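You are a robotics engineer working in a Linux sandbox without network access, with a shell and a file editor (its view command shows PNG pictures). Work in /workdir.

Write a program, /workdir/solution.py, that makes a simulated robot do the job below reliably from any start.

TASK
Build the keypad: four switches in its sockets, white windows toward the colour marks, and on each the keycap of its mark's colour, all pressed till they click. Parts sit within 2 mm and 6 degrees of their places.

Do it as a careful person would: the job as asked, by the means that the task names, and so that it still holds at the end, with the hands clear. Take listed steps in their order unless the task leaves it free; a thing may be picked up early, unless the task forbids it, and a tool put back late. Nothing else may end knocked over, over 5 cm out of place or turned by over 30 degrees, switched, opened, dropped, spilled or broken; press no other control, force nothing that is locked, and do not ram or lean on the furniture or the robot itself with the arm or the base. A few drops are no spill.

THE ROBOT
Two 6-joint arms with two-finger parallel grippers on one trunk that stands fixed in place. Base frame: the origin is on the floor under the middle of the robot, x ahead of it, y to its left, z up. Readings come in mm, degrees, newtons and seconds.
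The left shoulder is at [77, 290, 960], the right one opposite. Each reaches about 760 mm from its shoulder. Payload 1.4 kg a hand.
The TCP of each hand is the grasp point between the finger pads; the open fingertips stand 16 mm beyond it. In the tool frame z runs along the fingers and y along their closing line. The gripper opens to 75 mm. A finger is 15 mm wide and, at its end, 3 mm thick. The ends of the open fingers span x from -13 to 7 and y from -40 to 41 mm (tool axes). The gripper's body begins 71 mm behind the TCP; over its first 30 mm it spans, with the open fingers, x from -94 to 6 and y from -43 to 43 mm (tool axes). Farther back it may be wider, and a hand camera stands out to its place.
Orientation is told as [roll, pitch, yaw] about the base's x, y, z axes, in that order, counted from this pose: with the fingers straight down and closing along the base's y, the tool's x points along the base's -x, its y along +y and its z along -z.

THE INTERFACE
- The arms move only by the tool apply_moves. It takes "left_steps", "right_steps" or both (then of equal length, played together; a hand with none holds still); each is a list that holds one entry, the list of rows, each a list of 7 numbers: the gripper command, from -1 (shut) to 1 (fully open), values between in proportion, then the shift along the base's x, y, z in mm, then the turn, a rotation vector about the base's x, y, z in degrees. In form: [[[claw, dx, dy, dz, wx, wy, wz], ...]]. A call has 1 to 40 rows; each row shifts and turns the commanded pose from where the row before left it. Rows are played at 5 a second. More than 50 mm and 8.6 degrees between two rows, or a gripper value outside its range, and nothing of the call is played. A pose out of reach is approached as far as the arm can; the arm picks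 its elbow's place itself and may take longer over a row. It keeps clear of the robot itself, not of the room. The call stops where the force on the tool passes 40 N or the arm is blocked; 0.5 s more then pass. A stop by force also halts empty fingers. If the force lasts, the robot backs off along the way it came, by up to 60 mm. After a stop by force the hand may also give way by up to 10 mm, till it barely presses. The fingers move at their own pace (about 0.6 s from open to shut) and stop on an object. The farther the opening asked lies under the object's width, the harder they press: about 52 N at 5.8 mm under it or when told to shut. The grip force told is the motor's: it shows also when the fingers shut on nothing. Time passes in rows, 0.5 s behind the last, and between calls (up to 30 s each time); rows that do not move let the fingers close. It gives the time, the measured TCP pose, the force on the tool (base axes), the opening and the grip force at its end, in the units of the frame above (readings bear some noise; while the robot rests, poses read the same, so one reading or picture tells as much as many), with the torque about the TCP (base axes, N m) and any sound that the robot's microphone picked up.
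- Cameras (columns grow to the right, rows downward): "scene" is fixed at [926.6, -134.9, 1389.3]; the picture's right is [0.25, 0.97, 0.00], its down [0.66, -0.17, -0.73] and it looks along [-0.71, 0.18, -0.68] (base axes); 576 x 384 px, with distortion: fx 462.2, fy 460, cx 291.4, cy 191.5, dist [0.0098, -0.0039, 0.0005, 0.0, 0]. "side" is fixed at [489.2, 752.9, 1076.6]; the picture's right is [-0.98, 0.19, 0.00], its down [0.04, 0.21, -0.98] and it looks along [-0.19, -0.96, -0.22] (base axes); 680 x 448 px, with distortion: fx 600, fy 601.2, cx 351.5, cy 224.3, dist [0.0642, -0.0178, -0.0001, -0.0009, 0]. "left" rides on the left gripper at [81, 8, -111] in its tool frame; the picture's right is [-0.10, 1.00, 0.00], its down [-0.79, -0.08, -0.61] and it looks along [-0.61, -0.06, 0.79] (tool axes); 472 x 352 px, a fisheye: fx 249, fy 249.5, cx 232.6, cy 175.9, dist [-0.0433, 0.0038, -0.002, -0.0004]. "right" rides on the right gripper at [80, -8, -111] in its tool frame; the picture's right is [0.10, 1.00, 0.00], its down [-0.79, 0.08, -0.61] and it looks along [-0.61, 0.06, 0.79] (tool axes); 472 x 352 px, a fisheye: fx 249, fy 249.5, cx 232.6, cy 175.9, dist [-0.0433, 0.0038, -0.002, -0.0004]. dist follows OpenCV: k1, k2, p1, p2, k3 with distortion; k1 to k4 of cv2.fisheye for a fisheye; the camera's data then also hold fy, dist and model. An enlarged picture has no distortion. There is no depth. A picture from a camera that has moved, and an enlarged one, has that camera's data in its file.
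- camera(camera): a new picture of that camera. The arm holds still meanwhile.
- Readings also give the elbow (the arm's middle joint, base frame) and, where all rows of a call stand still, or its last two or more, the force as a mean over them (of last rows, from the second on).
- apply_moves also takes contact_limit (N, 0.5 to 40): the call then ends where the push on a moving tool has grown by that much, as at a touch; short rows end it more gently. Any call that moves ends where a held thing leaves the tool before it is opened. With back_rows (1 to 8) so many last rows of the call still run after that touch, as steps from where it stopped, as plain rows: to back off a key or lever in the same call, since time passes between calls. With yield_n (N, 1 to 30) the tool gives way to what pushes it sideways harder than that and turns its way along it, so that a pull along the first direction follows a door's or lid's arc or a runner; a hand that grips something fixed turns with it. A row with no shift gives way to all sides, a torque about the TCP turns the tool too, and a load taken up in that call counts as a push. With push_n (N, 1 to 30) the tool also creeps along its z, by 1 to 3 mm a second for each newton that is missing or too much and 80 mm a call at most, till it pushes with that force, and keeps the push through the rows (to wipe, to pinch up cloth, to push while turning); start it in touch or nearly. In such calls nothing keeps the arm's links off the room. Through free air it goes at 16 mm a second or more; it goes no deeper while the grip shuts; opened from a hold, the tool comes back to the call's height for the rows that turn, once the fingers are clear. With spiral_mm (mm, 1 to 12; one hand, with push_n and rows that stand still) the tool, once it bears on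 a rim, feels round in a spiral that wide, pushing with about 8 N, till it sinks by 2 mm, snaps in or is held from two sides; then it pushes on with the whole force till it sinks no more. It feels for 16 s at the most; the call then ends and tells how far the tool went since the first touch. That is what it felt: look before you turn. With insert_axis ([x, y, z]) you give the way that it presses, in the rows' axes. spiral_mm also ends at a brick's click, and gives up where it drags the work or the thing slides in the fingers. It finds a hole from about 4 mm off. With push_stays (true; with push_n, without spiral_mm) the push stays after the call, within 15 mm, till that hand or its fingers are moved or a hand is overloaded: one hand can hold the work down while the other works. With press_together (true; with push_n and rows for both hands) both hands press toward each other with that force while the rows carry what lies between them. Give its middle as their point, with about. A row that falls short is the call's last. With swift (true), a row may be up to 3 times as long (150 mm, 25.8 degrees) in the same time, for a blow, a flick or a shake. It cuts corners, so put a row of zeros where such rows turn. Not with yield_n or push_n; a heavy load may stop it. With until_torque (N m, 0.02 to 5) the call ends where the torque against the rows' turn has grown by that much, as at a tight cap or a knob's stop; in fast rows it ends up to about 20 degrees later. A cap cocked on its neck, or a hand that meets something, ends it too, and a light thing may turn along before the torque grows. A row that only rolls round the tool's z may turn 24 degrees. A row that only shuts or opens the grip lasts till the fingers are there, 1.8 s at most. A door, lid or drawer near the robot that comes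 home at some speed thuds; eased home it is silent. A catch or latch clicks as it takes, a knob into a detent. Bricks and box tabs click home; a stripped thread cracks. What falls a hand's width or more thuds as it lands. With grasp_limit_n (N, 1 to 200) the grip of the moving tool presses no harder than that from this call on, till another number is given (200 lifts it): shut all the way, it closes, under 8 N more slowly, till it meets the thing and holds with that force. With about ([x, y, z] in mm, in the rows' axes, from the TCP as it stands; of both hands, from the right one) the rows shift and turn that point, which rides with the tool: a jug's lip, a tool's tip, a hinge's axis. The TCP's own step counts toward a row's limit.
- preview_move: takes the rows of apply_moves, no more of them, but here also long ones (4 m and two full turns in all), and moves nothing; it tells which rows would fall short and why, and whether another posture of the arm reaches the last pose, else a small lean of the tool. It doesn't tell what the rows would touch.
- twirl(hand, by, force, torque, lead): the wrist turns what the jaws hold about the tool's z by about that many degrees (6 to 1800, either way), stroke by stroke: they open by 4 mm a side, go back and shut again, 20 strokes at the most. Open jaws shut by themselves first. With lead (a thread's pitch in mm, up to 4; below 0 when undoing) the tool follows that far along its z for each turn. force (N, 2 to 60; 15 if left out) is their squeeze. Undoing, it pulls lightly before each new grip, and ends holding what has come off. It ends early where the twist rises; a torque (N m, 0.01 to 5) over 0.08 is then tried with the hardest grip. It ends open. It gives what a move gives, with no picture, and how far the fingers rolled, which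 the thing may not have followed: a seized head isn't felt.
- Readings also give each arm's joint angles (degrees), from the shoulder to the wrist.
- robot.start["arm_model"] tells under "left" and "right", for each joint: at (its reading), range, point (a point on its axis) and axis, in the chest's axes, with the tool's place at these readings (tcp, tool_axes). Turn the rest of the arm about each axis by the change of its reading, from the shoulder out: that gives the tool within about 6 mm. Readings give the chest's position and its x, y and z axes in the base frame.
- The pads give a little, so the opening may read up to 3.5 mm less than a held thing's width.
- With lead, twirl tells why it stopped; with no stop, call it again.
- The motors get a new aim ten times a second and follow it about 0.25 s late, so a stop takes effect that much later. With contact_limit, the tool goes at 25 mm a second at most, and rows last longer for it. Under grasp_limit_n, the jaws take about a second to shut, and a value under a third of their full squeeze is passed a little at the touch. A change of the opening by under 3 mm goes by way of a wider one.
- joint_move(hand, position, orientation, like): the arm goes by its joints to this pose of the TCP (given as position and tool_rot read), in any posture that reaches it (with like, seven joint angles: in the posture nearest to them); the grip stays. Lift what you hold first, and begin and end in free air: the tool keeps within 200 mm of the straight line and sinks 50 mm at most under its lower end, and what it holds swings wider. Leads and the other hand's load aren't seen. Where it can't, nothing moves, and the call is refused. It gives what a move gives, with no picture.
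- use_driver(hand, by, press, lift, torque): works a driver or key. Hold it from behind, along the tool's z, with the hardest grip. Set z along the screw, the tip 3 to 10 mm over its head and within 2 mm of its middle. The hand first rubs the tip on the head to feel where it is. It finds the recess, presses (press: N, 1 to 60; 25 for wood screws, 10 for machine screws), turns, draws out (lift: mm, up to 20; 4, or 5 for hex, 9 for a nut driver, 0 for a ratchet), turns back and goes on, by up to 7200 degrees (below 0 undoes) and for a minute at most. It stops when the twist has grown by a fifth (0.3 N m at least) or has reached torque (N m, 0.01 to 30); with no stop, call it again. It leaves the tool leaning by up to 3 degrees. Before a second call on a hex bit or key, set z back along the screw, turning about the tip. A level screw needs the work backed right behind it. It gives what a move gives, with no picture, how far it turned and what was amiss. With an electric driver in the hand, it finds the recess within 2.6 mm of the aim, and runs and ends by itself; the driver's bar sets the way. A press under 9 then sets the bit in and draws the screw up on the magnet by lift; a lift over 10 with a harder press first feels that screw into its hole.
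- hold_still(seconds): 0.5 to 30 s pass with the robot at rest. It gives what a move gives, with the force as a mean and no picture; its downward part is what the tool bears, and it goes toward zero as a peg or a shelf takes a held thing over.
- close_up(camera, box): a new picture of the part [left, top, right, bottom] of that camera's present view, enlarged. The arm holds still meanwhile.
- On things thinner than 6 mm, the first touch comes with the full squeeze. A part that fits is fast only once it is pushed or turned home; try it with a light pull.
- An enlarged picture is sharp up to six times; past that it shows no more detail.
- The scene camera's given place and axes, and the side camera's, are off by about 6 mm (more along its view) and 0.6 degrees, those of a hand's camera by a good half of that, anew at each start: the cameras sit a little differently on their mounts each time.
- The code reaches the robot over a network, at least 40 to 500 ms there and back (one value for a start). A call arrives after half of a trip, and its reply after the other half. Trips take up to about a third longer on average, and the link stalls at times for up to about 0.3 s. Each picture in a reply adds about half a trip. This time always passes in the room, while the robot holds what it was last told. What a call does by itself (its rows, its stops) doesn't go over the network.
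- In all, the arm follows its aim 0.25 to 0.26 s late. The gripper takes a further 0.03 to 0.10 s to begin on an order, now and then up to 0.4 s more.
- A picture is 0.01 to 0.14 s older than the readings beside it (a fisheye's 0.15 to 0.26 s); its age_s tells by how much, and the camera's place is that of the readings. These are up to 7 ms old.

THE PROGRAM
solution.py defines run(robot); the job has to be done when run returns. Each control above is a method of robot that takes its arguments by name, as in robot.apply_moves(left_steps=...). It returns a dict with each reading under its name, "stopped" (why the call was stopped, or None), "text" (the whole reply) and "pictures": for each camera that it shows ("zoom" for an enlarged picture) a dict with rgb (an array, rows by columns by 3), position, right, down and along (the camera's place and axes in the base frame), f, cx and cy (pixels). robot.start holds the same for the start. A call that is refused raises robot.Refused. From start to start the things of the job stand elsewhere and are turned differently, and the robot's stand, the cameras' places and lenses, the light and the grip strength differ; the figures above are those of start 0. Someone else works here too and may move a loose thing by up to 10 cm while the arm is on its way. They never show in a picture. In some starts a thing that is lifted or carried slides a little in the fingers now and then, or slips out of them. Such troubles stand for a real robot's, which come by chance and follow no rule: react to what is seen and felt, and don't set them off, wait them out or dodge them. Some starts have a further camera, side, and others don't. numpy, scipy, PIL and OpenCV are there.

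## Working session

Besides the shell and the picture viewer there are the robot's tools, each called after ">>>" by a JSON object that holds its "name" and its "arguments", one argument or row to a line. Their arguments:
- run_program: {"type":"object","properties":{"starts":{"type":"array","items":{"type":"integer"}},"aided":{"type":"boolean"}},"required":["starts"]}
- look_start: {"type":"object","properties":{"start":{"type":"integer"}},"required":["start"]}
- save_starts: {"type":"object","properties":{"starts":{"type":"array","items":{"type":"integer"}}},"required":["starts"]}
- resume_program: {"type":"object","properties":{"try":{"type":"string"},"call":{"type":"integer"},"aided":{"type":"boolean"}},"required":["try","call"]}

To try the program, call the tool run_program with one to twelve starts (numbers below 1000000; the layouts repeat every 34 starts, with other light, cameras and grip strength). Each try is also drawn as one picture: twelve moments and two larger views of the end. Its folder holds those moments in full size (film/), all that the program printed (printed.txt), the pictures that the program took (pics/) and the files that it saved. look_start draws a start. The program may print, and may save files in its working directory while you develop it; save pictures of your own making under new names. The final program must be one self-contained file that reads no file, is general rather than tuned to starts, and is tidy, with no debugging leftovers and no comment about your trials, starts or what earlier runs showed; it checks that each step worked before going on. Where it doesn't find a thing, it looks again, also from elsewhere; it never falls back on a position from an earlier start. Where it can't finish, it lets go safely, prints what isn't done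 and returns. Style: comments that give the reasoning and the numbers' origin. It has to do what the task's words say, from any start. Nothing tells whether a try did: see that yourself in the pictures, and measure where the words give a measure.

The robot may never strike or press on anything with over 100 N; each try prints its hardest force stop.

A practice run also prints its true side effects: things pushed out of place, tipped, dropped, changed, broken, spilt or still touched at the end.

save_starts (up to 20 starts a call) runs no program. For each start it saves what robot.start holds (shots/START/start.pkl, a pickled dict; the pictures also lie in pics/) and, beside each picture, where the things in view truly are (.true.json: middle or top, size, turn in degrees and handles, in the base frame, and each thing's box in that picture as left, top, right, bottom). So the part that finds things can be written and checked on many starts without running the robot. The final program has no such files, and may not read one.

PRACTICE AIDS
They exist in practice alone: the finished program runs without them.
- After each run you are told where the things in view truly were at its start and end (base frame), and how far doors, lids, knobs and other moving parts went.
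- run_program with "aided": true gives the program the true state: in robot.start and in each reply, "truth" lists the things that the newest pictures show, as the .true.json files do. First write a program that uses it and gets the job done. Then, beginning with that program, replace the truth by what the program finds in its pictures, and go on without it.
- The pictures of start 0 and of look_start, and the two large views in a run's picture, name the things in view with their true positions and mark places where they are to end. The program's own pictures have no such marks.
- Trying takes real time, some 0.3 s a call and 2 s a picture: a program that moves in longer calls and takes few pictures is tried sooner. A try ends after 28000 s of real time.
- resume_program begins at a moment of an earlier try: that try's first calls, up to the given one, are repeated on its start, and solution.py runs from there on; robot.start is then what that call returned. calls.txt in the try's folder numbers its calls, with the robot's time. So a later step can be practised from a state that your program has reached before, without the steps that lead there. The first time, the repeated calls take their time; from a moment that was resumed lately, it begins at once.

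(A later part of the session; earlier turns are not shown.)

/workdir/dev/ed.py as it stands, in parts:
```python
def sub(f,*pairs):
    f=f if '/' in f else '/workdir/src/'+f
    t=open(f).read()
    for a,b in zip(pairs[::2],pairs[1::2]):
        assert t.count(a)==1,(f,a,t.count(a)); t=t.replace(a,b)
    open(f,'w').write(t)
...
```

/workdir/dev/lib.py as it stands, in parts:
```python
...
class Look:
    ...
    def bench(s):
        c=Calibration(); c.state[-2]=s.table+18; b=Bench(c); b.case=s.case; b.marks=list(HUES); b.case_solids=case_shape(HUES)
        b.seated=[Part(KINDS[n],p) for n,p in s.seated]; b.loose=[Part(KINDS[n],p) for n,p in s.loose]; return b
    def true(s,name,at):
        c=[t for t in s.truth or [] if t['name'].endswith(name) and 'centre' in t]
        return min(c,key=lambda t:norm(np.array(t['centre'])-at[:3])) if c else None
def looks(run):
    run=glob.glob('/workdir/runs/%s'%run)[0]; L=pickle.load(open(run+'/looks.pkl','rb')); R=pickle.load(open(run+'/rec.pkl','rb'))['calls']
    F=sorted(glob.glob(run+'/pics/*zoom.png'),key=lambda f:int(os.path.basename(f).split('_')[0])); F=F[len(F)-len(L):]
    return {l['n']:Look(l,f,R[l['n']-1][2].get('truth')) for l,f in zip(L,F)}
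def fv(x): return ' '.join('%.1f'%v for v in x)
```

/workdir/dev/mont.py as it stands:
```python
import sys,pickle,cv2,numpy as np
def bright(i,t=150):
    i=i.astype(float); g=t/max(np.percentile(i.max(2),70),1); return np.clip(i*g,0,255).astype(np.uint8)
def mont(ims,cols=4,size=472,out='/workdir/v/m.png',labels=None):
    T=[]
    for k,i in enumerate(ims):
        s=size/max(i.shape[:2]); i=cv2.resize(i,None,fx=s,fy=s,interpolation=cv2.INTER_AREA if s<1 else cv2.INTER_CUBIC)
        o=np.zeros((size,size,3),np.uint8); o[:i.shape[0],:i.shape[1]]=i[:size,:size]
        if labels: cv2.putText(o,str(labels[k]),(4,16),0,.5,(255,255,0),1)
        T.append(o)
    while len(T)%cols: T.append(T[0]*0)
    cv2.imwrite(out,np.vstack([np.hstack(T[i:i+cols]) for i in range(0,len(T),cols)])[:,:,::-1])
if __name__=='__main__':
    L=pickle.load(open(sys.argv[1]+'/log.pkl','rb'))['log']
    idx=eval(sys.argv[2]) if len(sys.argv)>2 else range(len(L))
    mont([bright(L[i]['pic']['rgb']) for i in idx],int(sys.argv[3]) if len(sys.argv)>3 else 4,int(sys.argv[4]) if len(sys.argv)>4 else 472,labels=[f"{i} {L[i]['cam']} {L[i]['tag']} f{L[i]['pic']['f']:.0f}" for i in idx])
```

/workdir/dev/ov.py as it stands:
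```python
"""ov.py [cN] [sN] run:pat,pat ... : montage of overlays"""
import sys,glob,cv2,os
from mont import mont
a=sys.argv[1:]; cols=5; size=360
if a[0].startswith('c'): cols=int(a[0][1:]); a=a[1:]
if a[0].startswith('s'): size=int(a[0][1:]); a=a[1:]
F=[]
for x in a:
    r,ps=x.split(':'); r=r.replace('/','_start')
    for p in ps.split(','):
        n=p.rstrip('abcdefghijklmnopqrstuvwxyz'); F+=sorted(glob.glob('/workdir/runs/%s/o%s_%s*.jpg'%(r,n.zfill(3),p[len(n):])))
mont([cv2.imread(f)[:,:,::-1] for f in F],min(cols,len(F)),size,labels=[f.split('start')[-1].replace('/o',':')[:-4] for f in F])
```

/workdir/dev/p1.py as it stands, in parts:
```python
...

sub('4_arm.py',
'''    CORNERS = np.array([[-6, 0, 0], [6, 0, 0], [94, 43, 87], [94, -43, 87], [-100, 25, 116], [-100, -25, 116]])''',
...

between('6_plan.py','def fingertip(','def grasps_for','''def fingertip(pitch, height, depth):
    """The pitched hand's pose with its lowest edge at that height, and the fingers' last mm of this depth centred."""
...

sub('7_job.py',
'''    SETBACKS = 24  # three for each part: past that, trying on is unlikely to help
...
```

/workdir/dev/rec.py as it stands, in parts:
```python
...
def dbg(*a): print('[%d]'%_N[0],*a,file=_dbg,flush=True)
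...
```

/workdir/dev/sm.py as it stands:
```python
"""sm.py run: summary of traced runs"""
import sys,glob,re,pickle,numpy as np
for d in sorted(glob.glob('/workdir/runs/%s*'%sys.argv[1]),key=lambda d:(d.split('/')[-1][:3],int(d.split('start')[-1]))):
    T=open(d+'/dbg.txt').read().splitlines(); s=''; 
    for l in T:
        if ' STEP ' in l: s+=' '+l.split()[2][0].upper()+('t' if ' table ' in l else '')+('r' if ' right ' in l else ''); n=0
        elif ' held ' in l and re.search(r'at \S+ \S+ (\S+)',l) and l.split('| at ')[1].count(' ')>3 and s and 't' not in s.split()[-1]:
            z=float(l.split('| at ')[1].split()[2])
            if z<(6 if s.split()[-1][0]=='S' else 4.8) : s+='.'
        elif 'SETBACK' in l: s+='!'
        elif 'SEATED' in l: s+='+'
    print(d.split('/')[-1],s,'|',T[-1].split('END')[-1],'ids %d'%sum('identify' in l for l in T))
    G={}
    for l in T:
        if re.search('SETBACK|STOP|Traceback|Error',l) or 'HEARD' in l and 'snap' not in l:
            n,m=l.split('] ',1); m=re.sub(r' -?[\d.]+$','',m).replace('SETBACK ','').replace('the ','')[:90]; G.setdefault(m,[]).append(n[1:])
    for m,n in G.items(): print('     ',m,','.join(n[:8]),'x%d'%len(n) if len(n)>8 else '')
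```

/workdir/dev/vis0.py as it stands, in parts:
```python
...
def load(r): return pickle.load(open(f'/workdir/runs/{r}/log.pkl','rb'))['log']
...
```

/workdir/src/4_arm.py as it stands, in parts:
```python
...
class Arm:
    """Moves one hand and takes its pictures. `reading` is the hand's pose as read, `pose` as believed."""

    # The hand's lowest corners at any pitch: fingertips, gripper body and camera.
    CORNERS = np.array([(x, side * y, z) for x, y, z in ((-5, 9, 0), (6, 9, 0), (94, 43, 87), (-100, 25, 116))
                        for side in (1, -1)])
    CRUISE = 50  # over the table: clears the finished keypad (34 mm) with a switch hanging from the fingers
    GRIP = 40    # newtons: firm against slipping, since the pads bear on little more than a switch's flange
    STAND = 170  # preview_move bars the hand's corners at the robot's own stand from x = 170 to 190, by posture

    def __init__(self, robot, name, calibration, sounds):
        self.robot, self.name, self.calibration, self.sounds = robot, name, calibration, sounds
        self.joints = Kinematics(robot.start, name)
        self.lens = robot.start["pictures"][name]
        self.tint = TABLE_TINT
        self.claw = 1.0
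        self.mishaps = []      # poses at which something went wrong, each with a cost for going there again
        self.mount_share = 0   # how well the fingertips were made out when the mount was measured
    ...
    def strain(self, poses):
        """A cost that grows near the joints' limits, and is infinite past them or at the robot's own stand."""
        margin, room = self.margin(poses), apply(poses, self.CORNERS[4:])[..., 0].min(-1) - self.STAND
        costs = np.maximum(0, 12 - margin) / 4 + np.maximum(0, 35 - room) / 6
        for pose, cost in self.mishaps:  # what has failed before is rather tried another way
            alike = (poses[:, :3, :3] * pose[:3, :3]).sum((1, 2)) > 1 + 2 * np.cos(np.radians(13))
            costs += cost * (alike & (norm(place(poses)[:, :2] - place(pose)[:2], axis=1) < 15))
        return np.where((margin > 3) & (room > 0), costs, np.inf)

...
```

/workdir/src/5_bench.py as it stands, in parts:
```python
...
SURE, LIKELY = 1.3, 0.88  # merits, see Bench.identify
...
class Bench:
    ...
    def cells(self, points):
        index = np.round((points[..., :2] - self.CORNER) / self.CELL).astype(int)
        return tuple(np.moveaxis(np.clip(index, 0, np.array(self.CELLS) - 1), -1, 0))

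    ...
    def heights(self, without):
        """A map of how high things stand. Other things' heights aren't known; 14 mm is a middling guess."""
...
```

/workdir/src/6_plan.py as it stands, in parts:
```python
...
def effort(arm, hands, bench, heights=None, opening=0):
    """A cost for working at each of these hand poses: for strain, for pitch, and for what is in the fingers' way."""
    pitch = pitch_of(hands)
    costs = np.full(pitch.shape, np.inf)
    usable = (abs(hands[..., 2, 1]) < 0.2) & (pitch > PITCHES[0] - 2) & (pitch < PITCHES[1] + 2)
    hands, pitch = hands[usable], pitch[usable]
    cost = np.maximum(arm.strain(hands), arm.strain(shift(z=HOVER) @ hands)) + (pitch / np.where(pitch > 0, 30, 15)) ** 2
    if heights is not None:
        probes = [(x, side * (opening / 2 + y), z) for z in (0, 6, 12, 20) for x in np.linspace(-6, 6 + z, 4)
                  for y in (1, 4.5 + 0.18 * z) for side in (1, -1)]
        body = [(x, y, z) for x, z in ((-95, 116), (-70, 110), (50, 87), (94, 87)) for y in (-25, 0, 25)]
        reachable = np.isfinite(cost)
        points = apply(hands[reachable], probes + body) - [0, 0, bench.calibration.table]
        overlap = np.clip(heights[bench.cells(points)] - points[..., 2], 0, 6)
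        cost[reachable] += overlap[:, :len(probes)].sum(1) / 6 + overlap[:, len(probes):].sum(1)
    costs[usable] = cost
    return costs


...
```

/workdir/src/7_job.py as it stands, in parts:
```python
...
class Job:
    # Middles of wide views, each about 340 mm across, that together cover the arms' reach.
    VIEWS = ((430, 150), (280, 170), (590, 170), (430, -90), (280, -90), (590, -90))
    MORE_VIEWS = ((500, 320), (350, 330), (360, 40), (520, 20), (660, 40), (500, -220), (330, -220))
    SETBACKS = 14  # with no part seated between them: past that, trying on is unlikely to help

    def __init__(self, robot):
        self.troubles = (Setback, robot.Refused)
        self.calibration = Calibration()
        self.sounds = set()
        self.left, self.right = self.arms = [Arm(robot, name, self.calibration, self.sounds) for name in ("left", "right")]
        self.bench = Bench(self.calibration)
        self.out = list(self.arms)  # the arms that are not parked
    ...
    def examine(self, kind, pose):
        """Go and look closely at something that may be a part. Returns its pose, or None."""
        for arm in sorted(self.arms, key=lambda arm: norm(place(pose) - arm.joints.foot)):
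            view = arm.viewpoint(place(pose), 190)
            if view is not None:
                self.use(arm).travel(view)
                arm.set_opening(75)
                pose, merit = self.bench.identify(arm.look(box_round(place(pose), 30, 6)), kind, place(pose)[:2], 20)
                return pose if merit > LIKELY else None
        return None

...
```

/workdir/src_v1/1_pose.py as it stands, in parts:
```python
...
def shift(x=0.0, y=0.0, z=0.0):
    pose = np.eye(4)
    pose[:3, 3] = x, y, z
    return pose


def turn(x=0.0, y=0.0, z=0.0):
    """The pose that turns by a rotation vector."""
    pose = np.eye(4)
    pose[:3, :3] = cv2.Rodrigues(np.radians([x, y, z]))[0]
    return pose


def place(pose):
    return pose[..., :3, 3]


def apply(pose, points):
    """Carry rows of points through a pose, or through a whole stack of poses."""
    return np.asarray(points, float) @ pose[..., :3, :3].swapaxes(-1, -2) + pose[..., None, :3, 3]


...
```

```bash
cd /workdir/dev; python3 sm.py 023; grep -E "pop" ../runs/023_*/dbg.txt | cut -c9-80; grep -c STRAIGHTEN ../runs/023_*/dbg.txt | tr '\n' ' '; echo; grep -E "STEP|SETBACK" ../runs/023_start8/dbg.txt | head -40 | cut -c1-130; python3 - <<'E'
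import pickle
C=pickle.load(open('/workdir/runs/023_start8/rec.pkl','rb'))['calls']
for i,(n,k,r) in enumerate(C,1):
    for key,v in r.items():
        if 'out of reach' in key:
            h=key.split()[0]; print(i,h,r[h+'_position'],r[h+'_tool_rot'],v[v.index('(row'):][:90])
E
```

```text
023_start8  Sr.+ St Sr+ St Sr+ St! Str! St! St! Str! St! St! Str! St! St! St St Sr..+ Br.+ Rr.+ Yr.+ Gr.+ |  [] cpu 261 real 1188 ids 68
      switch is not where it was 229 
      right arm does not reach where it was sent 295,305,315 
      left arm does not reach where it was sent 299,301,309,311,319,321 
023_start10  S.+ S.+ Sr.+ S.+ R.+ B..! B.+ Y.+ Gr..+ |  [] cpu 98 real 773 ids 22
      blue keycap does not go in 283 
023_start11  Sr! Sr.+ Str Sr.+ Str Sr.+ S..+ Yr.+ Rr.+ Bt Br.+ Gr.+ |  [] cpu 122 real 896 ids 29
      switch is not where it was 104 
023_start12  S! S.+ S.+ S.+ St S.+ R.+ G.+ Y.+ B.+ |  [] cpu 110 real 752 ids 31
      switch is not where it was 80 
023_start15  S....+ S..+ St Sr.! Sr+ Str Sr.! Sr+ R..+ Gr.+ Yr.+ Br! Br! Br! Br! Br! Br! Br! Br! Br! Br.+ |  [] cpu 161 real 1215 ids 37
      switch is not in its place 253,339 
      fingers do not get round blue keycap 494,512,530,548,566,584,602,620 x9
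023_start17  Sr...+ Sr.+ Sr...+ Str Sr.+ Gr.+ Rr.+ Br...+ Yr.+ |  [] cpu 75 real 814 ids 17
023_start22  St S...+ S.+ St S..+ St S.....+ Y.+ B.+ R.+ G.+ |  [] cpu 133 real 892 ids 32
023_start26  S.+ S.+ S.+ Sr+ Gr.+ Yr.+ R.....+ B.+ |  [] cpu 65 real 659 ids 16
../runs/023_start10/dbg.txt:0 ../runs/023_start11/dbg.txt:0 ../runs/023_start12/dbg.txt:0 ../runs/023_start15/dbg.txt:0 ../runs/023_start17/dbg.txt:0 ../runs/023_start22/dbg.txt:0 ../runs/023_start26/dbg.txt:0 ../runs/023_start8/dbg.txt:0 
[80] STEP switch (331 163 758.5 h82 t1) right pitch 19>20 key0 (458 -132 768.6 h60 t0) cost 2.0 t71
[115] STEP switch (549 81 759.1 h-175 t1) left pitch 20>20 table (400 20 758.9 h105 t0) cost 7.2 t195
[141] STEP switch (400 19 759.2 h105 t1) right pitch -0>-0 key1 (467 -113 768.8 h60 t0) cost 0.0 t259
[169] STEP switch (570 46 759.3 h-16 t0) left pitch 30>30 table (400 20 758.6 h-60 t0) cost 8.1 t306
[195] STEP switch (402 19 759.6 h-60 t0) right pitch 5>5 key2 (478 -98 768.2 h60 t0) cost 0.1 t357
[223] STEP switch (547 164 752.0 h143 t176) left pitch -27>47 table (480 100 759.1 h-30 t103) cost 48.0 t403
[229] SETBACK the switch is not where it was 0.39
[293] STEP switch (220 136 757.2 h-91 t1) right pitch 5>5 table (320 20 758.8 h135 t0) cost 11.1 t654
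[295] SETBACK the right arm does not reach where it was sent 0.29
[295] STEP switch (220 136 757.2 h-91 t1) left pitch 0>0 table (300 60 758.8 h60 t0) cost 11.5 t633
[299] SETBACK the left arm does not reach where it was sent 0.29
[299] STEP switch (220 136 757.2 h-91 t1) left pitch 15>15 table (300 60 758.8 h60 t0) cost 12.0 t682
[301] SETBACK the left arm does not reach where it was sent 0.29
[301] STEP switch (220 136 757.2 h-91 t1) right pitch 20>20 table (320 20 758.8 h135 t0) cost 12.0 t676
[305] SETBACK the right arm does not reach where it was sent 0.29
[305] STEP switch (220 136 757.2 h-91 t1) left pitch 30>30 table (320 100 758.8 h60 t0) cost 13.4 t691
[309] SETBACK the left arm does not reach where it was sent 0.29
[309] STEP switch (220 136 757.2 h-91 t1) left pitch -15>-15 table (300 60 758.8 h60 t0) cost 13.5 t713
[311] SETBACK the left arm does not reach where it was sent 0.29
[311] STEP switch (220 136 757.2 h-91 t1) right pitch 35>35 table (320 20 758.8 h-45 t0) cost 14.0 t707
[315] SETBACK the right arm does not reach where it was sent 0.29
[315] STEP switch (220 136 757.2 h-91 t1) left pitch -15>-15 table (300 60 758.8 h90 t0) cost 14.7 t724
[319] SETBACK the left arm does not reach where it was sent 0.29
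[319] STEP switch (220 136 757.2 h-91 t1) left pitch 45>45 table (400 20 758.8 h-60 t0) cost 16.3 t744
[321] SETBACK the left arm does not reach where it was sent 0.29
[321] STEP switch (220 136 757.2 h-91 t1) left pitch -24>-25 table (300 60 758.8 h165 t0) cost 17.6 t747
[346] STEP switch (298 61 755.8 h172 t30) left pitch -5>25 table (300 60 758.8 h60 t0) cost 7.2 t787
[370] STEP switch (301 60 758.9 h60 t1) right pitch 10>10 key3 (489 -79 768.5 h60 t0) cost 0.4 t738
[408] STEP blue keycap (449 -30 750.3 h41 t0) right pitch 0>0 key1 (470 -114 774.9 h150 t0) cost 0.0 t898
[443] STEP red keycap (406 -60 749.1 h71 t0) right pitch 5>5 key2 (479 -97 775.0 h60 t0) cost 0.1 t958
[478] STEP yellow keycap (360 -8 747.8 h3 t1) right pitch 5>5 key0 (460 -131 774.8 h-30 t0) cost 1.0 t1012
[516] STEP green keycap (364 50 747.5 h-8 t1) right pitch 10>10 key3 (488 -80 775.6 h-29 t1) cost 1.6 t1070
295 right [218.6, 140.1, 824.2] [1.1, -6.3, 87.0] (row 1: the arm would meet the robot's body; short by 4.0 mm and 0.0 degrees)
298 left [220.4, 142.4, 822.2] [-0.7, -0.2, -91.3] (row 23: the arm would meet the robot's body; short by 6.0 mm and 2.0 degrees)
299 left [220.2, 142.4, 821.7] [-0.7, -0.2, -91.3] (row 1: the arm would meet the robot's body; short by 4.0 mm and 0.0 degrees)
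301 left [221.5, 137.8, 817.6] [0.4, -14.8, -93.4] (row 1: the arm would meet the robot's body; short by 4.0 mm and 0.0 degrees)
304 right [218.1, 133.8, 826.8] [1.5, -21.1, 86.3] (row 29: the arm would meet the robot's body; short by 3.0 mm and 1.0 degrees)
305 right [218.7, 133.9, 826.4] [1.5, -21.0, 86.2] (row 1: the arm would meet the robot's body; short by 5.0 mm and 0.0 degrees)
308 left [222.8, 142.7, 822.0] [0.3, -29.5, -90.7] (row 23: the arm would meet the robot's body; short by 7.0 mm and 2.0 degrees)
309 left [222.8, 142.7, 822.0] [0.3, -29.5, -90.6] (row 1: the arm would meet the robot's body; short by 4.0 mm and 1.0 degrees)
310 left [220.4, 137.4, 820.2] [-3.2, 5.1, -91.9] (row 7: the arm would meet the robot's body; short by 1.0 mm and 3.0 degrees)
311 left [220.5, 137.2, 820.2] [-3.2, 5.0, -91.9] (row 1: the arm would meet the robot's body; short by 5.0 mm and 3.0 degrees)
314 right [219.0, 109.1, 832.2] [2.4, -33.9, 81.5] (row 26: the arm would meet the robot's body; short by 7.0 mm and 1.0 degrees)
315 right [218.9, 109.1, 832.3] [2.4, -33.9, 81.5] (row 1: the arm would meet the robot's body; short by 6.0 mm and 1.0 degrees)
318 left [217.6, 142.8, 827.0] [-1.8, 14.0, 82.6] (row 22: the arm would meet the robot's body; short by 10.0 mm and 4.0 degrees)
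319 left [217.5, 142.8, 827.0] [-1.7, 14.0, 82.6] (row 1: the arm would meet the robot's body; short by 6.0 mm and 1.0 degrees)
320 left [217.9, 143.6, 826.0] [-2.2, 14.4, 81.1] (row 2: the arm would meet the robot's body; short by 1.0 mm and 4.0 degrees)
321 left [218.0, 143.6, 826.0] [-2.2, 14.4, 81.1] (row 1: the arm would meet the robot's body; short by 1.0 mm and 8.0 degrees)
```

```bash
cd /workdir/dev; grep -v identify ../runs/023_start15/dbg.txt | awk '/STEP/{n++} n>=1' | grep -B14 -A4 -m2 "not in its place" | cut -c1-120; grep -A14 -m2 "STEP blue" ../runs/023_start15/dbg.txt | cut -c1-120;  grep "STEP blue" ../runs/023_start15/dbg.txt | cut -c1-130
```

```text
[220] STEP switch (479 -1 759.7 h-75 t1) right pitch -10>-10 key1 (539 -102 769.4 h133 t1) cost 1.7 t433
[226]  part 0.99 0.1 -0.8 -1.5 -0.9 0.4 -0.6 | miss 0.8 -0.1 -32.2
[228]  part 0.88 -1.1 0.6 0.3 -0.5 0.0 0.2 | miss -0.8 0.2 -13.4
[230]  part 0.88 -0.0 -0.2 -1.1 -0.4 0.5 0.0 | miss -1.7 -0.4 -1.3
[233]  part 0.82 0.0 -0.2 -0.2 -0.2 0.2 0.0 | miss -1.2 0.1 0.3
[234]  grip 14.6
[236]  held 0.85 0.4 0.1 0.1 -0.1 -0.6 -0.1 | at  F-0
[239] case right 0.86 -1.8 0.9 -1.2 -0.5 -0.4 -0.2
[239]  held 0.86 -0.0 -0.0 -0.0 0.2 0.3 -0.2 | at -2.1 -1.4 26.6 -0.0 -0.3 0.0 F1
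[241]  held 0.87 -0.0 -0.0 0.0 0.0 -0.0 0.1 | at -0.2 0.3 17.5 0.4 -0.5 0.2 F1
[243]  held 0.87 -0.0 0.0 0.0 0.1 -0.1 0.0 | at -1.7 -0.4 10.7 0.1 0.1 0.2 F0
[245]  held 0.79 0.0 0.0 0.0 0.1 0.0 -0.1 | at -1.2 -0.7 2.1 0.4 0.7 0.1 F4
[252] case right 0.97 1.0 0.7 2.2 0.4 0.1 0.0
[253]  part 0.95 0.1 -0.9 3.2 -16.8 -15.5 -0.3 | miss 2.6 -7.1 -27.2
[253] SETBACK the switch is not in its place 0.14
[253] STEP switch (539 -104 774.8 h133 t23) right pitch -23>-0 key1 (538 -102 771.3 h133 t0) cost 4.7 t546
[257]  part 0.99 -0.8 -0.2 -3.1 0.1 0.5 -0.4 | miss -1.5 0.1 -34.8
[259]  part 0.99 -0.1 0.5 0.4 0.1 -0.4 0.2 | miss -0.0 0.9 -13.9
[261]  part 0.94 -0.5 0.2 -0.4 -0.1 0.1 -0.0 | miss -0.1 0.5 -0.1
--
[308] STEP switch (481 -37 761.9 h134 t1) right pitch -10>-10 key0 (552 -118 772.4 h133 t0) cost 2.4 t638
[312]  part 0.87 -0.8 1.2 -1.9 0.8 0.8 0.2 | miss 0.8 2.6 -30.9
[314]  part 0.93 0.6 -1.4 -0.6 0.9 0.1 -0.3 | miss -0.2 -1.8 -15.6
[316]  part 0.89 0.2 -0.7 -0.8 0.2 -0.1 -0.1 | miss -0.8 -2.7 -1.7
[319]  part 0.88 -0.2 0.4 0.1 0.4 -0.0 -0.3 | miss 1.2 -0.4 -0.3
[320]  grip 14.6
[322]  held 0.92 0.8 0.1 0.1 3.1 -0.3 0.4 | at  F-1
[325] case right 0.92 -1.6 1.4 -1.0 0.3 0.1 0.0
[325]  held 0.89 -0.0 -0.0 -0.0 0.1 0.2 -0.0 | at -1.4 0.4 26.5 0.2 0.7 0.0 F-1
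[327]  held 0.89 -0.0 -0.0 0.0 -0.4 -0.0 -0.1 | at -0.3 -0.7 18.1 -0.1 0.2 0.0 F1
[329]  held 0.90 -0.0 -0.0 0.0 -0.1 -0.1 0.0 | at -0.0 0.4 9.4 -0.1 -0.1 0.0 F1
[331]  held 0.92 0.1 0.0 -0.1 0.3 -0.5 -0.1 | at -0.8 -0.8 2.5 0.3 -0.5 -0.1 F5
[338] case right 0.96 1.6 -0.6 2.7 0.1 0.2 0.1
[339]  part 0.99 0.4 -0.4 0.7 -13.0 -14.3 6.2 | miss 2.2 -5.3 -28.0
[339] SETBACK the switch is not in its place 0.25
[339] STEP switch (552 -118 776.1 h134 t21) right pitch -26>-5 key0 (552 -118 773.4 h133 t1) cost 5.4 t688
[343]  part 0.97 -1.7 1.1 -1.7 -0.4 -0.1 0.2 | miss -2.0 0.7 -33.6
[345]  part 0.97 0.4 -0.6 -0.2 -0.1 -0.0 0.0 | miss -0.5 1.5 -14.3
[347]  part 0.94 -0.5 0.4 0.1 0.0 0.1 0.0 | miss 0.6 0.2 0.0
[476] STEP blue keycap (652 -3 747.1 h32 t1) right pitch 46>45 key1 (538 -106 778.9 h-48 t0) cost 34.4 t940
[480]  part 0.90 -2.8 -5.8 9.2 0.2 0.1 0.5 | miss -3.5 -4.6 -19.9
[482]  part 0.95 0.6 0.2 0.9 0.4 -0.6 -0.0 | miss 1.5 -0.8 -9.9
[484]  part 0.91 -0.3 -0.4 -0.7 0.1 -0.0 0.1 | miss -0.2 -0.6 -5.7
[487]  part 0.94 -1.0 1.3 -1.6 -0.1 0.1 0.1 | miss -0.6 1.4 -6.4
[490]  part 0.94 -0.7 0.4 -1.2 -0.1 0.1 0.0 | miss -0.6 1.4 -5.9
[493]  part 0.94 0.0 1.7 -0.5 0.2 -0.2 -0.1 | miss -0.2 2.2 -5.3
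[494] SETBACK the fingers do not get round the blue keycap 0.77
[494] STEP blue keycap (648 -6 753.2 h33 t1) right pitch 46>45 key1 (538 -106 778.9 h-48 t0) cost 24.2 t967
[498]  part 0.93 -0.2 -0.4 3.1 -0.4 0.8 0.4 | miss 0.1 0.2 -31.3
[500]  part 0.95 0.4 -0.3 -0.0 0.1 -0.6 -0.4 | miss 0.9 -1.9 -13.4
[502]  part 0.93 0.4 -0.8 -1.4 0.2 -0.1 0.0 | miss 1.0 -1.3 -4.8
[505]  part 0.92 -0.2 -0.5 -0.5 0.1 -0.0 0.1 | miss -0.1 -1.8 -4.7
[508]  part 0.95 -0.4 0.2 -1.3 -0.2 0.1 0.1 | miss -1.0 -1.6 -7.1
[511]  part 0.93 -0.4 0.2 -0.9 -0.0 0.1 -0.1 | miss -1.1 -1.2 -6.6
[512] SETBACK the fingers do not get round the blue keycap 0.93
[512] STEP blue keycap (648 -8 752.1 h33 t1) right pitch 46>45 key1 (538 -106 778.9 h-48 t0) cost 29.3 t994
[516]  part 0.93 1.0 -0.7 4.5 -0.1 0.6 0.2 | miss 1.6 -0.6 -23.8
[518]  part 0.94 0.5 -0.7 -0.2 0.1 -0.8 -0.5 | miss 0.4 0.0 -15.1
[520]  part 0.93 0.3 -0.2 -1.3 0.2 -0.1 -0.0 | miss 0.8 0.4 -4.9
[523]  part 0.94 -0.5 1.3 -1.1 -0.0 0.1 0.2 | miss -0.1 0.3 -5.4
[526]  part 0.94 -0.8 0.7 -0.5 -0.0 0.0 0.1 | miss -1.2 0.5 -5.4
[529]  part 0.95 -0.9 0.7 -1.2 -0.1 0.2 0.0 | miss -1.7 0.6 -7.4
[476] STEP blue keycap (652 -3 747.1 h32 t1) right pitch 46>45 key1 (538 -106 778.9 h-48 t0) cost 34.4 t940
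[494] STEP blue keycap (648 -6 753.2 h33 t1) right pitch 46>45 key1 (538 -106 778.9 h-48 t0) cost 24.2 t967
[512] STEP blue keycap (648 -8 752.1 h33 t1) right pitch 46>45 key1 (538 -106 778.9 h-48 t0) cost 29.3 t994
[530] STEP blue keycap (647 -6 752.3 h33 t1) right pitch 46>45 key1 (538 -106 778.9 h-48 t0) cost 26.7 t1019
[548] STEP blue keycap (649 -9 752.3 h33 t1) right pitch 46>45 key1 (538 -106 778.9 h-48 t0) cost 31.2 t1045
[566] STEP blue keycap (648 -7 751.9 h33 t1) right pitch 46>45 key1 (538 -106 778.9 h-48 t0) cost 29.4 t1071
[584] STEP blue keycap (647 -7 752.2 h33 t1) right pitch 46>45 key1 (538 -106 778.9 h-48 t0) cost 33.2 t1097
[602] STEP blue keycap (647 -6 752.5 h33 t1) right pitch 46>45 key1 (538 -106 778.9 h-48 t0) cost 30.8 t1123
[620] STEP blue keycap (649 -9 752.1 h33 t1) right pitch 46>45 key1 (538 -106 778.9 h-48 t0) cost 35.3 t1149
[638] STEP blue keycap (647 -6 752.1 h33 t1) right pitch 41>40 key1 (538 -106 778.9 h-48 t0) cost 25.8 t1175
```

```bash
cd /workdir/dev; cat > zb.py <<'E'
from lib import *
import re
# estimated vs true height/offset of the held part at each low look
for run in sorted(sum((glob.glob('/workdir/runs/%s*'%a) for a in sys.argv[1:]),[])):
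    L=looks(os.path.basename(run)); T=open(run+'/dbg.txt').read(); o={}
    for m in re.finditer(r'\[(\d+)\]  held (\S+) .*\| at (\S+) (\S+) (\S+) ',T):
        n=int(m[1]); l=L.get(n)
        if l is None or l.seat is None or float(m[5])>12: continue
        c=l.true('keypad case',np.zeros(3)); 
        if not c: continue
        C=shift(*c['centre'])@shift(z=9)@turn(z=c['yaw']+180); nm=l.part[0]; home=place(C@l.seat)+[0,0,1 if nm=='switch' else 4.4]
        t=l.true('key switch' if nm=='switch' else nm,home+[0,0,float(m[5])])
        if not t: continue
        d=(np.array(t['centre'])-home)@C[:3,:3]; o.setdefault((l.arm,nm=='switch'),[]).append(np.array([float(m[k]) for k in(3,4,5)])-d)
    ft=re.findall(r'fingertips (\w)\w+ (\S+ \S+ \S+ \S+)',T)
    print(os.path.basename(run)[4:],' | '.join('%s%s n%d %s'%(a[0],'S' if s else 'C',len(v),fv(np.median(v,0))) for (a,s),v in sorted(o.items())),' ',[a+' '+b for a,b in ft])
E
python3 zb.py 021 023; python3 ov.py c4 s320 023/15:245,253,331,339
```

```text
start0 lC n5 0.2 0.1 -0.6 | lS n3 -0.2 -0.3 -0.3 | rC n5 0.0 0.2 -0.4 | rS n7 0.2 -0.2 -0.3   ['l 0.95 -0.2 -0.5 0.8', 'r 0.92 2.6 1.4 -6.9']
start17 rC n2 -0.8 0.1 -0.5 | rS n10 0.4 0.4 0.2   ['l 0.96 -1.5 2.3 1.0', 'r 0.96 2.0 -1.7 3.7']
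start2 lC n7 -0.5 0.0 -1.0 | lS n9 0.2 0.6 0.0   ['l 1.00 -3.3 -1.1 1.3', 'r 0.94 -5.0 -0.3 2.1']
start4 lS n2 -0.4 0.7 -0.5 | rC n9 0.3 0.4 -0.7 | rS n15 -0.4 0.5 0.4   ['l 0.95 0.7 0.4 2.7', 'r 0.84 1.5 -4.5 -8.9', 'r 0.95 1.5 -4.3 -9.0']
start7 lC n6 0.4 0.6 -0.1 | lS n6 0.6 0.5 -0.2 | rC n2 -0.7 0.7 -0.6   ['l 0.98 -0.9 -1.1 -3.0', 'r 0.96 2.9 -1.0 0.4']
start10 lC n14 -0.8 0.4 -1.3 | lS n6 0.0 0.1 0.2 | rC n3 0.2 0.5 -1.0 | rS n2 -0.0 -0.1 0.4   ['l 0.96 -0.8 -2.5 1.6', 'r 0.88 4.1 1.2 -2.4', 'r 0.95 4.1 0.7 -2.7']
start11 lS n3 0.7 0.3 -0.1 | rC n8 0.3 0.0 -0.9 | rS n6 0.3 -0.0 0.3   ['r 0.98 -5.9 0.1 3.4', 'l 0.94 -3.3 -0.3 -2.2']
start12 lC n8 0.3 0.2 -0.6 | lS n8 -0.8 0.6 -0.2   ['l 0.99 -0.9 0.3 -0.2', 'r 0.96 0.1 2.5 -2.9']
start15 lC n3 -0.2 0.1 0.1 | lS n7 -0.4 0.3 -0.4 | rC n6 -0.6 0.3 -0.8 | rS n6 1.0 0.4 -1.7   ['l 0.99 -0.1 -0.5 -2.9', 'r 0.90 4.4 3.2 -2.4', 'r 0.88 4.4 3.2 -2.4', 'r 0.97 4.2 2.9 -2.6']
start17 rC n10 -1.2 0.1 -0.8 | rS n11 0.2 0.4 -0.1   ['l 0.94 -1.5 2.3 1.0', 'r 0.96 2.0 -1.7 3.7']
start22 lC n8 1.2 0.3 -1.0 | lS n14 -0.4 0.1 -0.3   ['l 0.99 -3.6 0.8 -0.8', 'r 0.93 1.1 1.1 -6.1']
start26 lC n8 -0.1 0.6 -0.6 | lS n6 -0.1 0.9 0.0 | rC n4 -0.5 0.8 -1.0 | rS n1 -0.1 1.1 -0.5   ['l 0.93 1.8 -6.8 0.2', 'r 0.94 -0.8 -1.8 1.0']
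start8 rC n8 0.6 0.3 -0.5 | rS n7 0.3 0.4 -0.2   ['l 0.98 3.5 2.2 -2.0', 'r 0.98 0.7 -1.7 -1.3']
```

View /workdir/v/m.png

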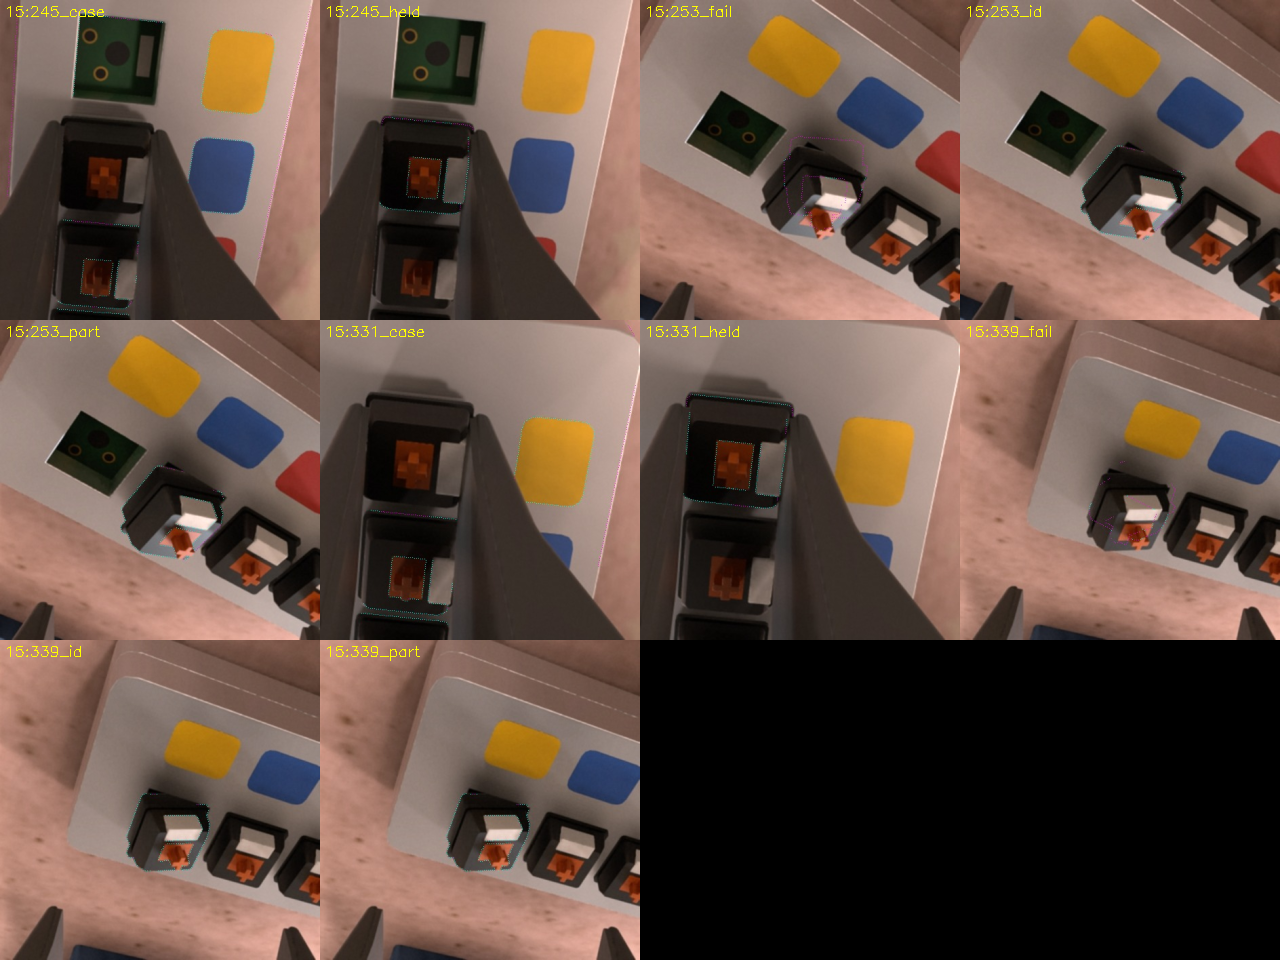

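```bash
cd /workdir/dev; sed -n '/STEP blue/,/SEATED blue/p' ../runs/023_start10/dbg.txt | cut -c1-120 | head -48; sed -n '/^\[3[0-9]\]/,/^\[80\]/p' ../runs/023_start8/dbg.txt | cut -c1-100 | head -50
```

```text
[238] STEP blue keycap (540 66 750.7 h38 t1) left pitch -5>-5 key1 (333 25 776.9 h40 t0) cost 1.5 t414
[242]  part 1.00 0.1 4.5 1.9 -0.4 0.3 0.3 | miss 0.1 5.7 -28.8
[244]  part 0.98 0.4 1.3 1.2 -0.1 -0.3 0.2 | miss 1.6 -0.0 -10.7
[246]  part 0.85 -0.3 -0.3 -0.8 0.6 0.2 -0.1 | miss -0.0 0.8 -2.9
[249]  part 0.53 -0.8 -0.8 -1.8 0.4 0.4 -0.8 | miss -1.0 -0.9 -2.5
[252]  part 0.64 -0.2 -0.1 0.6 -0.0 -0.3 0.3 | miss -1.3 -1.1 -0.3
[253]  grip 17.0
[255]  held 0.95 0.2 -0.1 -0.3 0.9 1.7 -0.4 | at  F-1
[258] case left 0.85 1.2 -0.1 -0.2 -0.4 -0.4 0.2
[258]  held 0.96 0.0 0.0 0.0 -0.1 -0.0 0.3 | at -1.3 -0.4 26.2 0.6 -0.0 0.1 F-2
[260]  held 0.97 0.0 0.0 0.2 0.2 -0.9 0.0 | at -0.0 -0.3 18.2 0.1 1.1 0.4 F-1
[262]  held 0.69 -0.1 -0.0 0.0 0.0 -0.2 -0.1 | at 2.0 -0.5 11.0 -0.3 0.7 0.2 F1
[264]  held 0.67 0.2 0.3 0.1 -0.6 -0.2 0.9 | at 1.7 -1.2 7.4 0.6 -1.0 0.9 F14
[267]  held 0.78 0.1 0.2 0.2 0.3 -0.4 -0.6 | at -1.0 -0.5 2.8 0.0 0.6 -0.2 F5
[270]  held 0.64 -0.1 0.1 0.0 1.6 -0.1 -1.2 | at -0.9 1.7 6.4 -2.1 0.4 -0.7 F14
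[273]  held 0.68 0.1 -0.0 -0.0 -0.2 0.6 0.6 | at 0.4 2.0 6.9 -0.4 -1.1 0.5 F12
[276]  held 0.74 -0.0 -0.0 -0.0 -0.2 -0.1 0.0 | at -0.3 -0.7 2.6 0.3 0.2 0.3 F7
[279]  held 0.61 -0.2 0.0 -0.1 -0.1 -0.4 0.3 | at -1.0 1.7 6.5 -0.2 0.3 1.8 F14
[282]  held 0.72 0.0 0.0 0.1 0.7 -0.3 -0.5 | at -1.0 1.5 6.6 -0.8 0.4 0.4 F14
[283] SETBACK the blue keycap does not go in 0.72
[284]  grip 17.0
[287]  held 0.95 -0.8 -0.6 1.3 -0.5 -1.1 1.1 | at  F0
[296]  part 0.97 -0.5 -0.9 2.8 -0.2 -0.5 -0.2 | miss 0.4 0.7 -24.5
[296] STEP blue keycap (519 79 754.3 h-105 t1) left pitch -0>-0 key1 (335 22 774.1 h-143 t0) cost 0.7 t506
[300]  part 0.96 -0.6 -0.8 -1.4 0.2 0.3 -0.1 | miss 0.2 -0.6 -30.6
[302]  part 0.96 0.0 -0.2 0.6 -0.1 0.1 0.1 | miss -0.7 -0.4 -14.5
[304]  part 0.84 -0.0 0.4 -0.3 0.1 0.2 0.2 | miss -0.4 0.2 0.7
[305]  grip 17.0
[307]  held 0.95 0.2 0.1 0.2 0.8 -0.9 0.2 | at  F-0
[310] case left 0.93 -0.9 -1.9 3.0 -0.1 -0.3 -0.4
[310]  held 1.00 0.0 -0.0 0.0 -0.1 0.0 0.1 | at 1.7 -0.4 24.3 -0.3 0.3 0.3 F1
[312]  held 0.95 -0.1 -0.0 -0.0 0.1 -0.1 -0.1 | at 0.4 -0.3 17.7 0.0 -0.1 -0.2 F1
[314]  held 0.95 0.1 0.0 0.1 -0.1 -0.7 -0.0 | at 0.2 -0.3 9.4 -0.1 -0.7 -0.3 F2
[316]  held 0.97 -0.0 -0.0 0.1 -0.2 -0.6 0.0 | at 0.1 0.2 0.9 -0.1 -1.2 -0.0 F5
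[323] case left 0.90 -0.2 -0.4 0.0 0.2 -0.2 -0.1
[323]  seat blue keycap open 1.00 0.0 0.0 1.3 -0.0 -1.9 -1.0 left p10
[329] HEARD snap
[330]  push F14 drift 1.4 steps 4
[330] SEATED blue keycap Fmax 14
[31] case right 0.93 0.3 0.9 0.3 0.6 0.2 -0.1
[35] case right 0.94 0.3 -2.7 -0.0 -0.6 -0.3 -0.2
[42] identify switch 546.0 82.0 (549 81 759.1 h-175 t1) 0.87 merit 1.67
[43] identify switch 566.0 48.0 (570 46 759.3 h-16 t0) 0.96 merit 1.79
[44] identify switch 332.0 164.0 (331 163 758.5 h82 t1) 1.00 merit 1.81
[45] identify switch 466.0 224.0 False 0.21 merit 0.00
[46] identify switch 498.0 200.0 False 0.38 merit 0.00
[47] identify switch 444.0 284.0 (447 285 762.1 h-65 t83) 0.65 merit 0.63
[48] identify switch 554.0 160.0 False 0.44 merit 0.00
[49] identify switch 484.0 210.0 False 0.38 merit 0.00
[50] identify switch 568.0 144.0 False 0.37 merit 0.00
[51] identify yellow keycap 360.0 -6.0 (360 -8 747.8 h3 t1) 1.00 merit 1.84
[52] identify blue keycap 446.0 -26.0 (449 -30 750.3 h41 t0) 1.00 merit 1.82
[53] identify red keycap 402.0 -58.0 (406 -60 749.1 h71 t0) 1.00 merit 1.88
[54] identify green keycap 362.0 52.0 (364 50 747.5 h-8 t1) 1.00 merit 1.81
[59] identify switch 464.0 224.0 False 0.32 merit 0.00
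[60] identify switch 442.0 284.0 (448 284 759.8 h-139 t37) 0.61 merit 0.64
[61] identify switch 568.0 142.0 False 0.34 merit 0.00
[62] identify switch 572.0 232.0 False 0.18 merit 0.00
[63] identify switch 538.0 170.0 False 0.51 merit 0.00
[64] identify switch 140.0 -64.0 False 0.14 merit 0.00
[69] identify switch 676.0 96.0 False 0.29 merit 0.00
[70] identify switch 468.0 224.0 False 0.39 merit 0.00
[71] identify switch 548.0 166.0 (549 166 745.9 h-60 t105) 0.59 merit 0.96
[72] identify switch 568.0 144.0 False 0.24 merit 0.00
[73] identify switch 670.0 174.0 False 0.30 merit 0.00
[74] identify switch 654.0 216.0 False 0.17 merit 0.00
[75] identify switch 482.0 214.0 False 0.23 merit 0.00
[76] identify switch 498.0 202.0 False 0.11 merit 0.00
[80] identify switch 549.3 166.2 (547 164 752.0 h143 t176) 0.59 merit 0.93
```

```bash
cd /workdir/dev; cat > p2.py <<'E'
from ed import *
sub('4_arm.py','''    STAND = 170  # preview_move bars the hand's corners at the robot's own stand from x = 170 to 190, by posture
''','''    # By preview_move, the beam that bears the arms bars the hand's corners below this z from about this x on.
    BEAM_X, BEAM_Z = 180, 880
''','''        margin, room = self.margin(poses), apply(poses, self.CORNERS[4:])[..., 0].min(-1) - self.STAND
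        costs = np.maximum(0, 12 - margin) / 4 + np.maximum(0, 35 - room) / 6
''','''        x, _, z = np.moveaxis(apply(poses, self.CORNERS[4:]), -1, 0)
        margin, room = self.margin(poses), (x - self.BEAM_X + np.clip(z - self.BEAM_Z, 0, 15)).min(-1)
        costs = np.maximum(0, 12 - margin) / 4 + np.maximum(0, 25 - room) / 5
''')
sub('6_plan.py','''        body = [(x, y, z) for x, z in ((-95, 116), (-70, 110), (50, 87), (94, 87)) for y in (-25, 0, 25)]
''','''        body = [(x, y, z) for x, z in ((-103, 138), (-90, 120), (50, 87), (94, 87)) for y in (-20, 0, 20)]
''','''        overlap = np.clip(heights[bench.cells(points)] - points[..., 2], 0, 6)
        cost[reachable] += overlap[:, :len(probes)].sum(1) / 6 + overlap[:, len(probes):].sum(1)
''','''        at_fingers, at_body = np.split(heights[bench.cells(points)] - points[..., 2], [len(probes)], axis=1)
        # The fingers are steered by sight; camera and body, 150 mm away, need a margin for the hand's lean.
        cost[reachable] += np.clip(at_fingers, 0, 6).sum(1) / 6 + 2 * np.maximum(at_body + 5, 0).max(1)
''')
sub('7_job.py','''                return pose if merit > LIKELY else None
''','''                return pose if merit > (LIKELY if self.vain_searches else (LIKELY + SURE) / 2) else None
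''','SETBACKS = 14','SETBACKS = 20')
E
python3 p2.py; python3 ps.py | egrep "FAIL|^(8|17|10|15|11|4) "; python3 build.py rec.py trace.py
```

```text
4 r25/19 l35/10 l20/5 t l-5/9 l-5/8 l-5/8 l-5/7 l40/10
8 r20/42 t r0/14 t r5/14 t r10/15 r0/14 r0/19 r5/14 r10/15
10 l0/37 l0/40 r15/30 l-5/37 l0/38 l0/37 l20/19 l-15/29
11 r-5/9 r35/29 t r15/14 l45/18 r30/28 r35/25 r35/27 l45/12
15 l30/11 l35/12 t r-10/10 t r35/12 r25/11 r-5/6 l35/12 r45/15
17 r40/12 r45/14 r45/9 t r45/5 r40/12 r45/13 r45/9 r45/4
1616 lines
```

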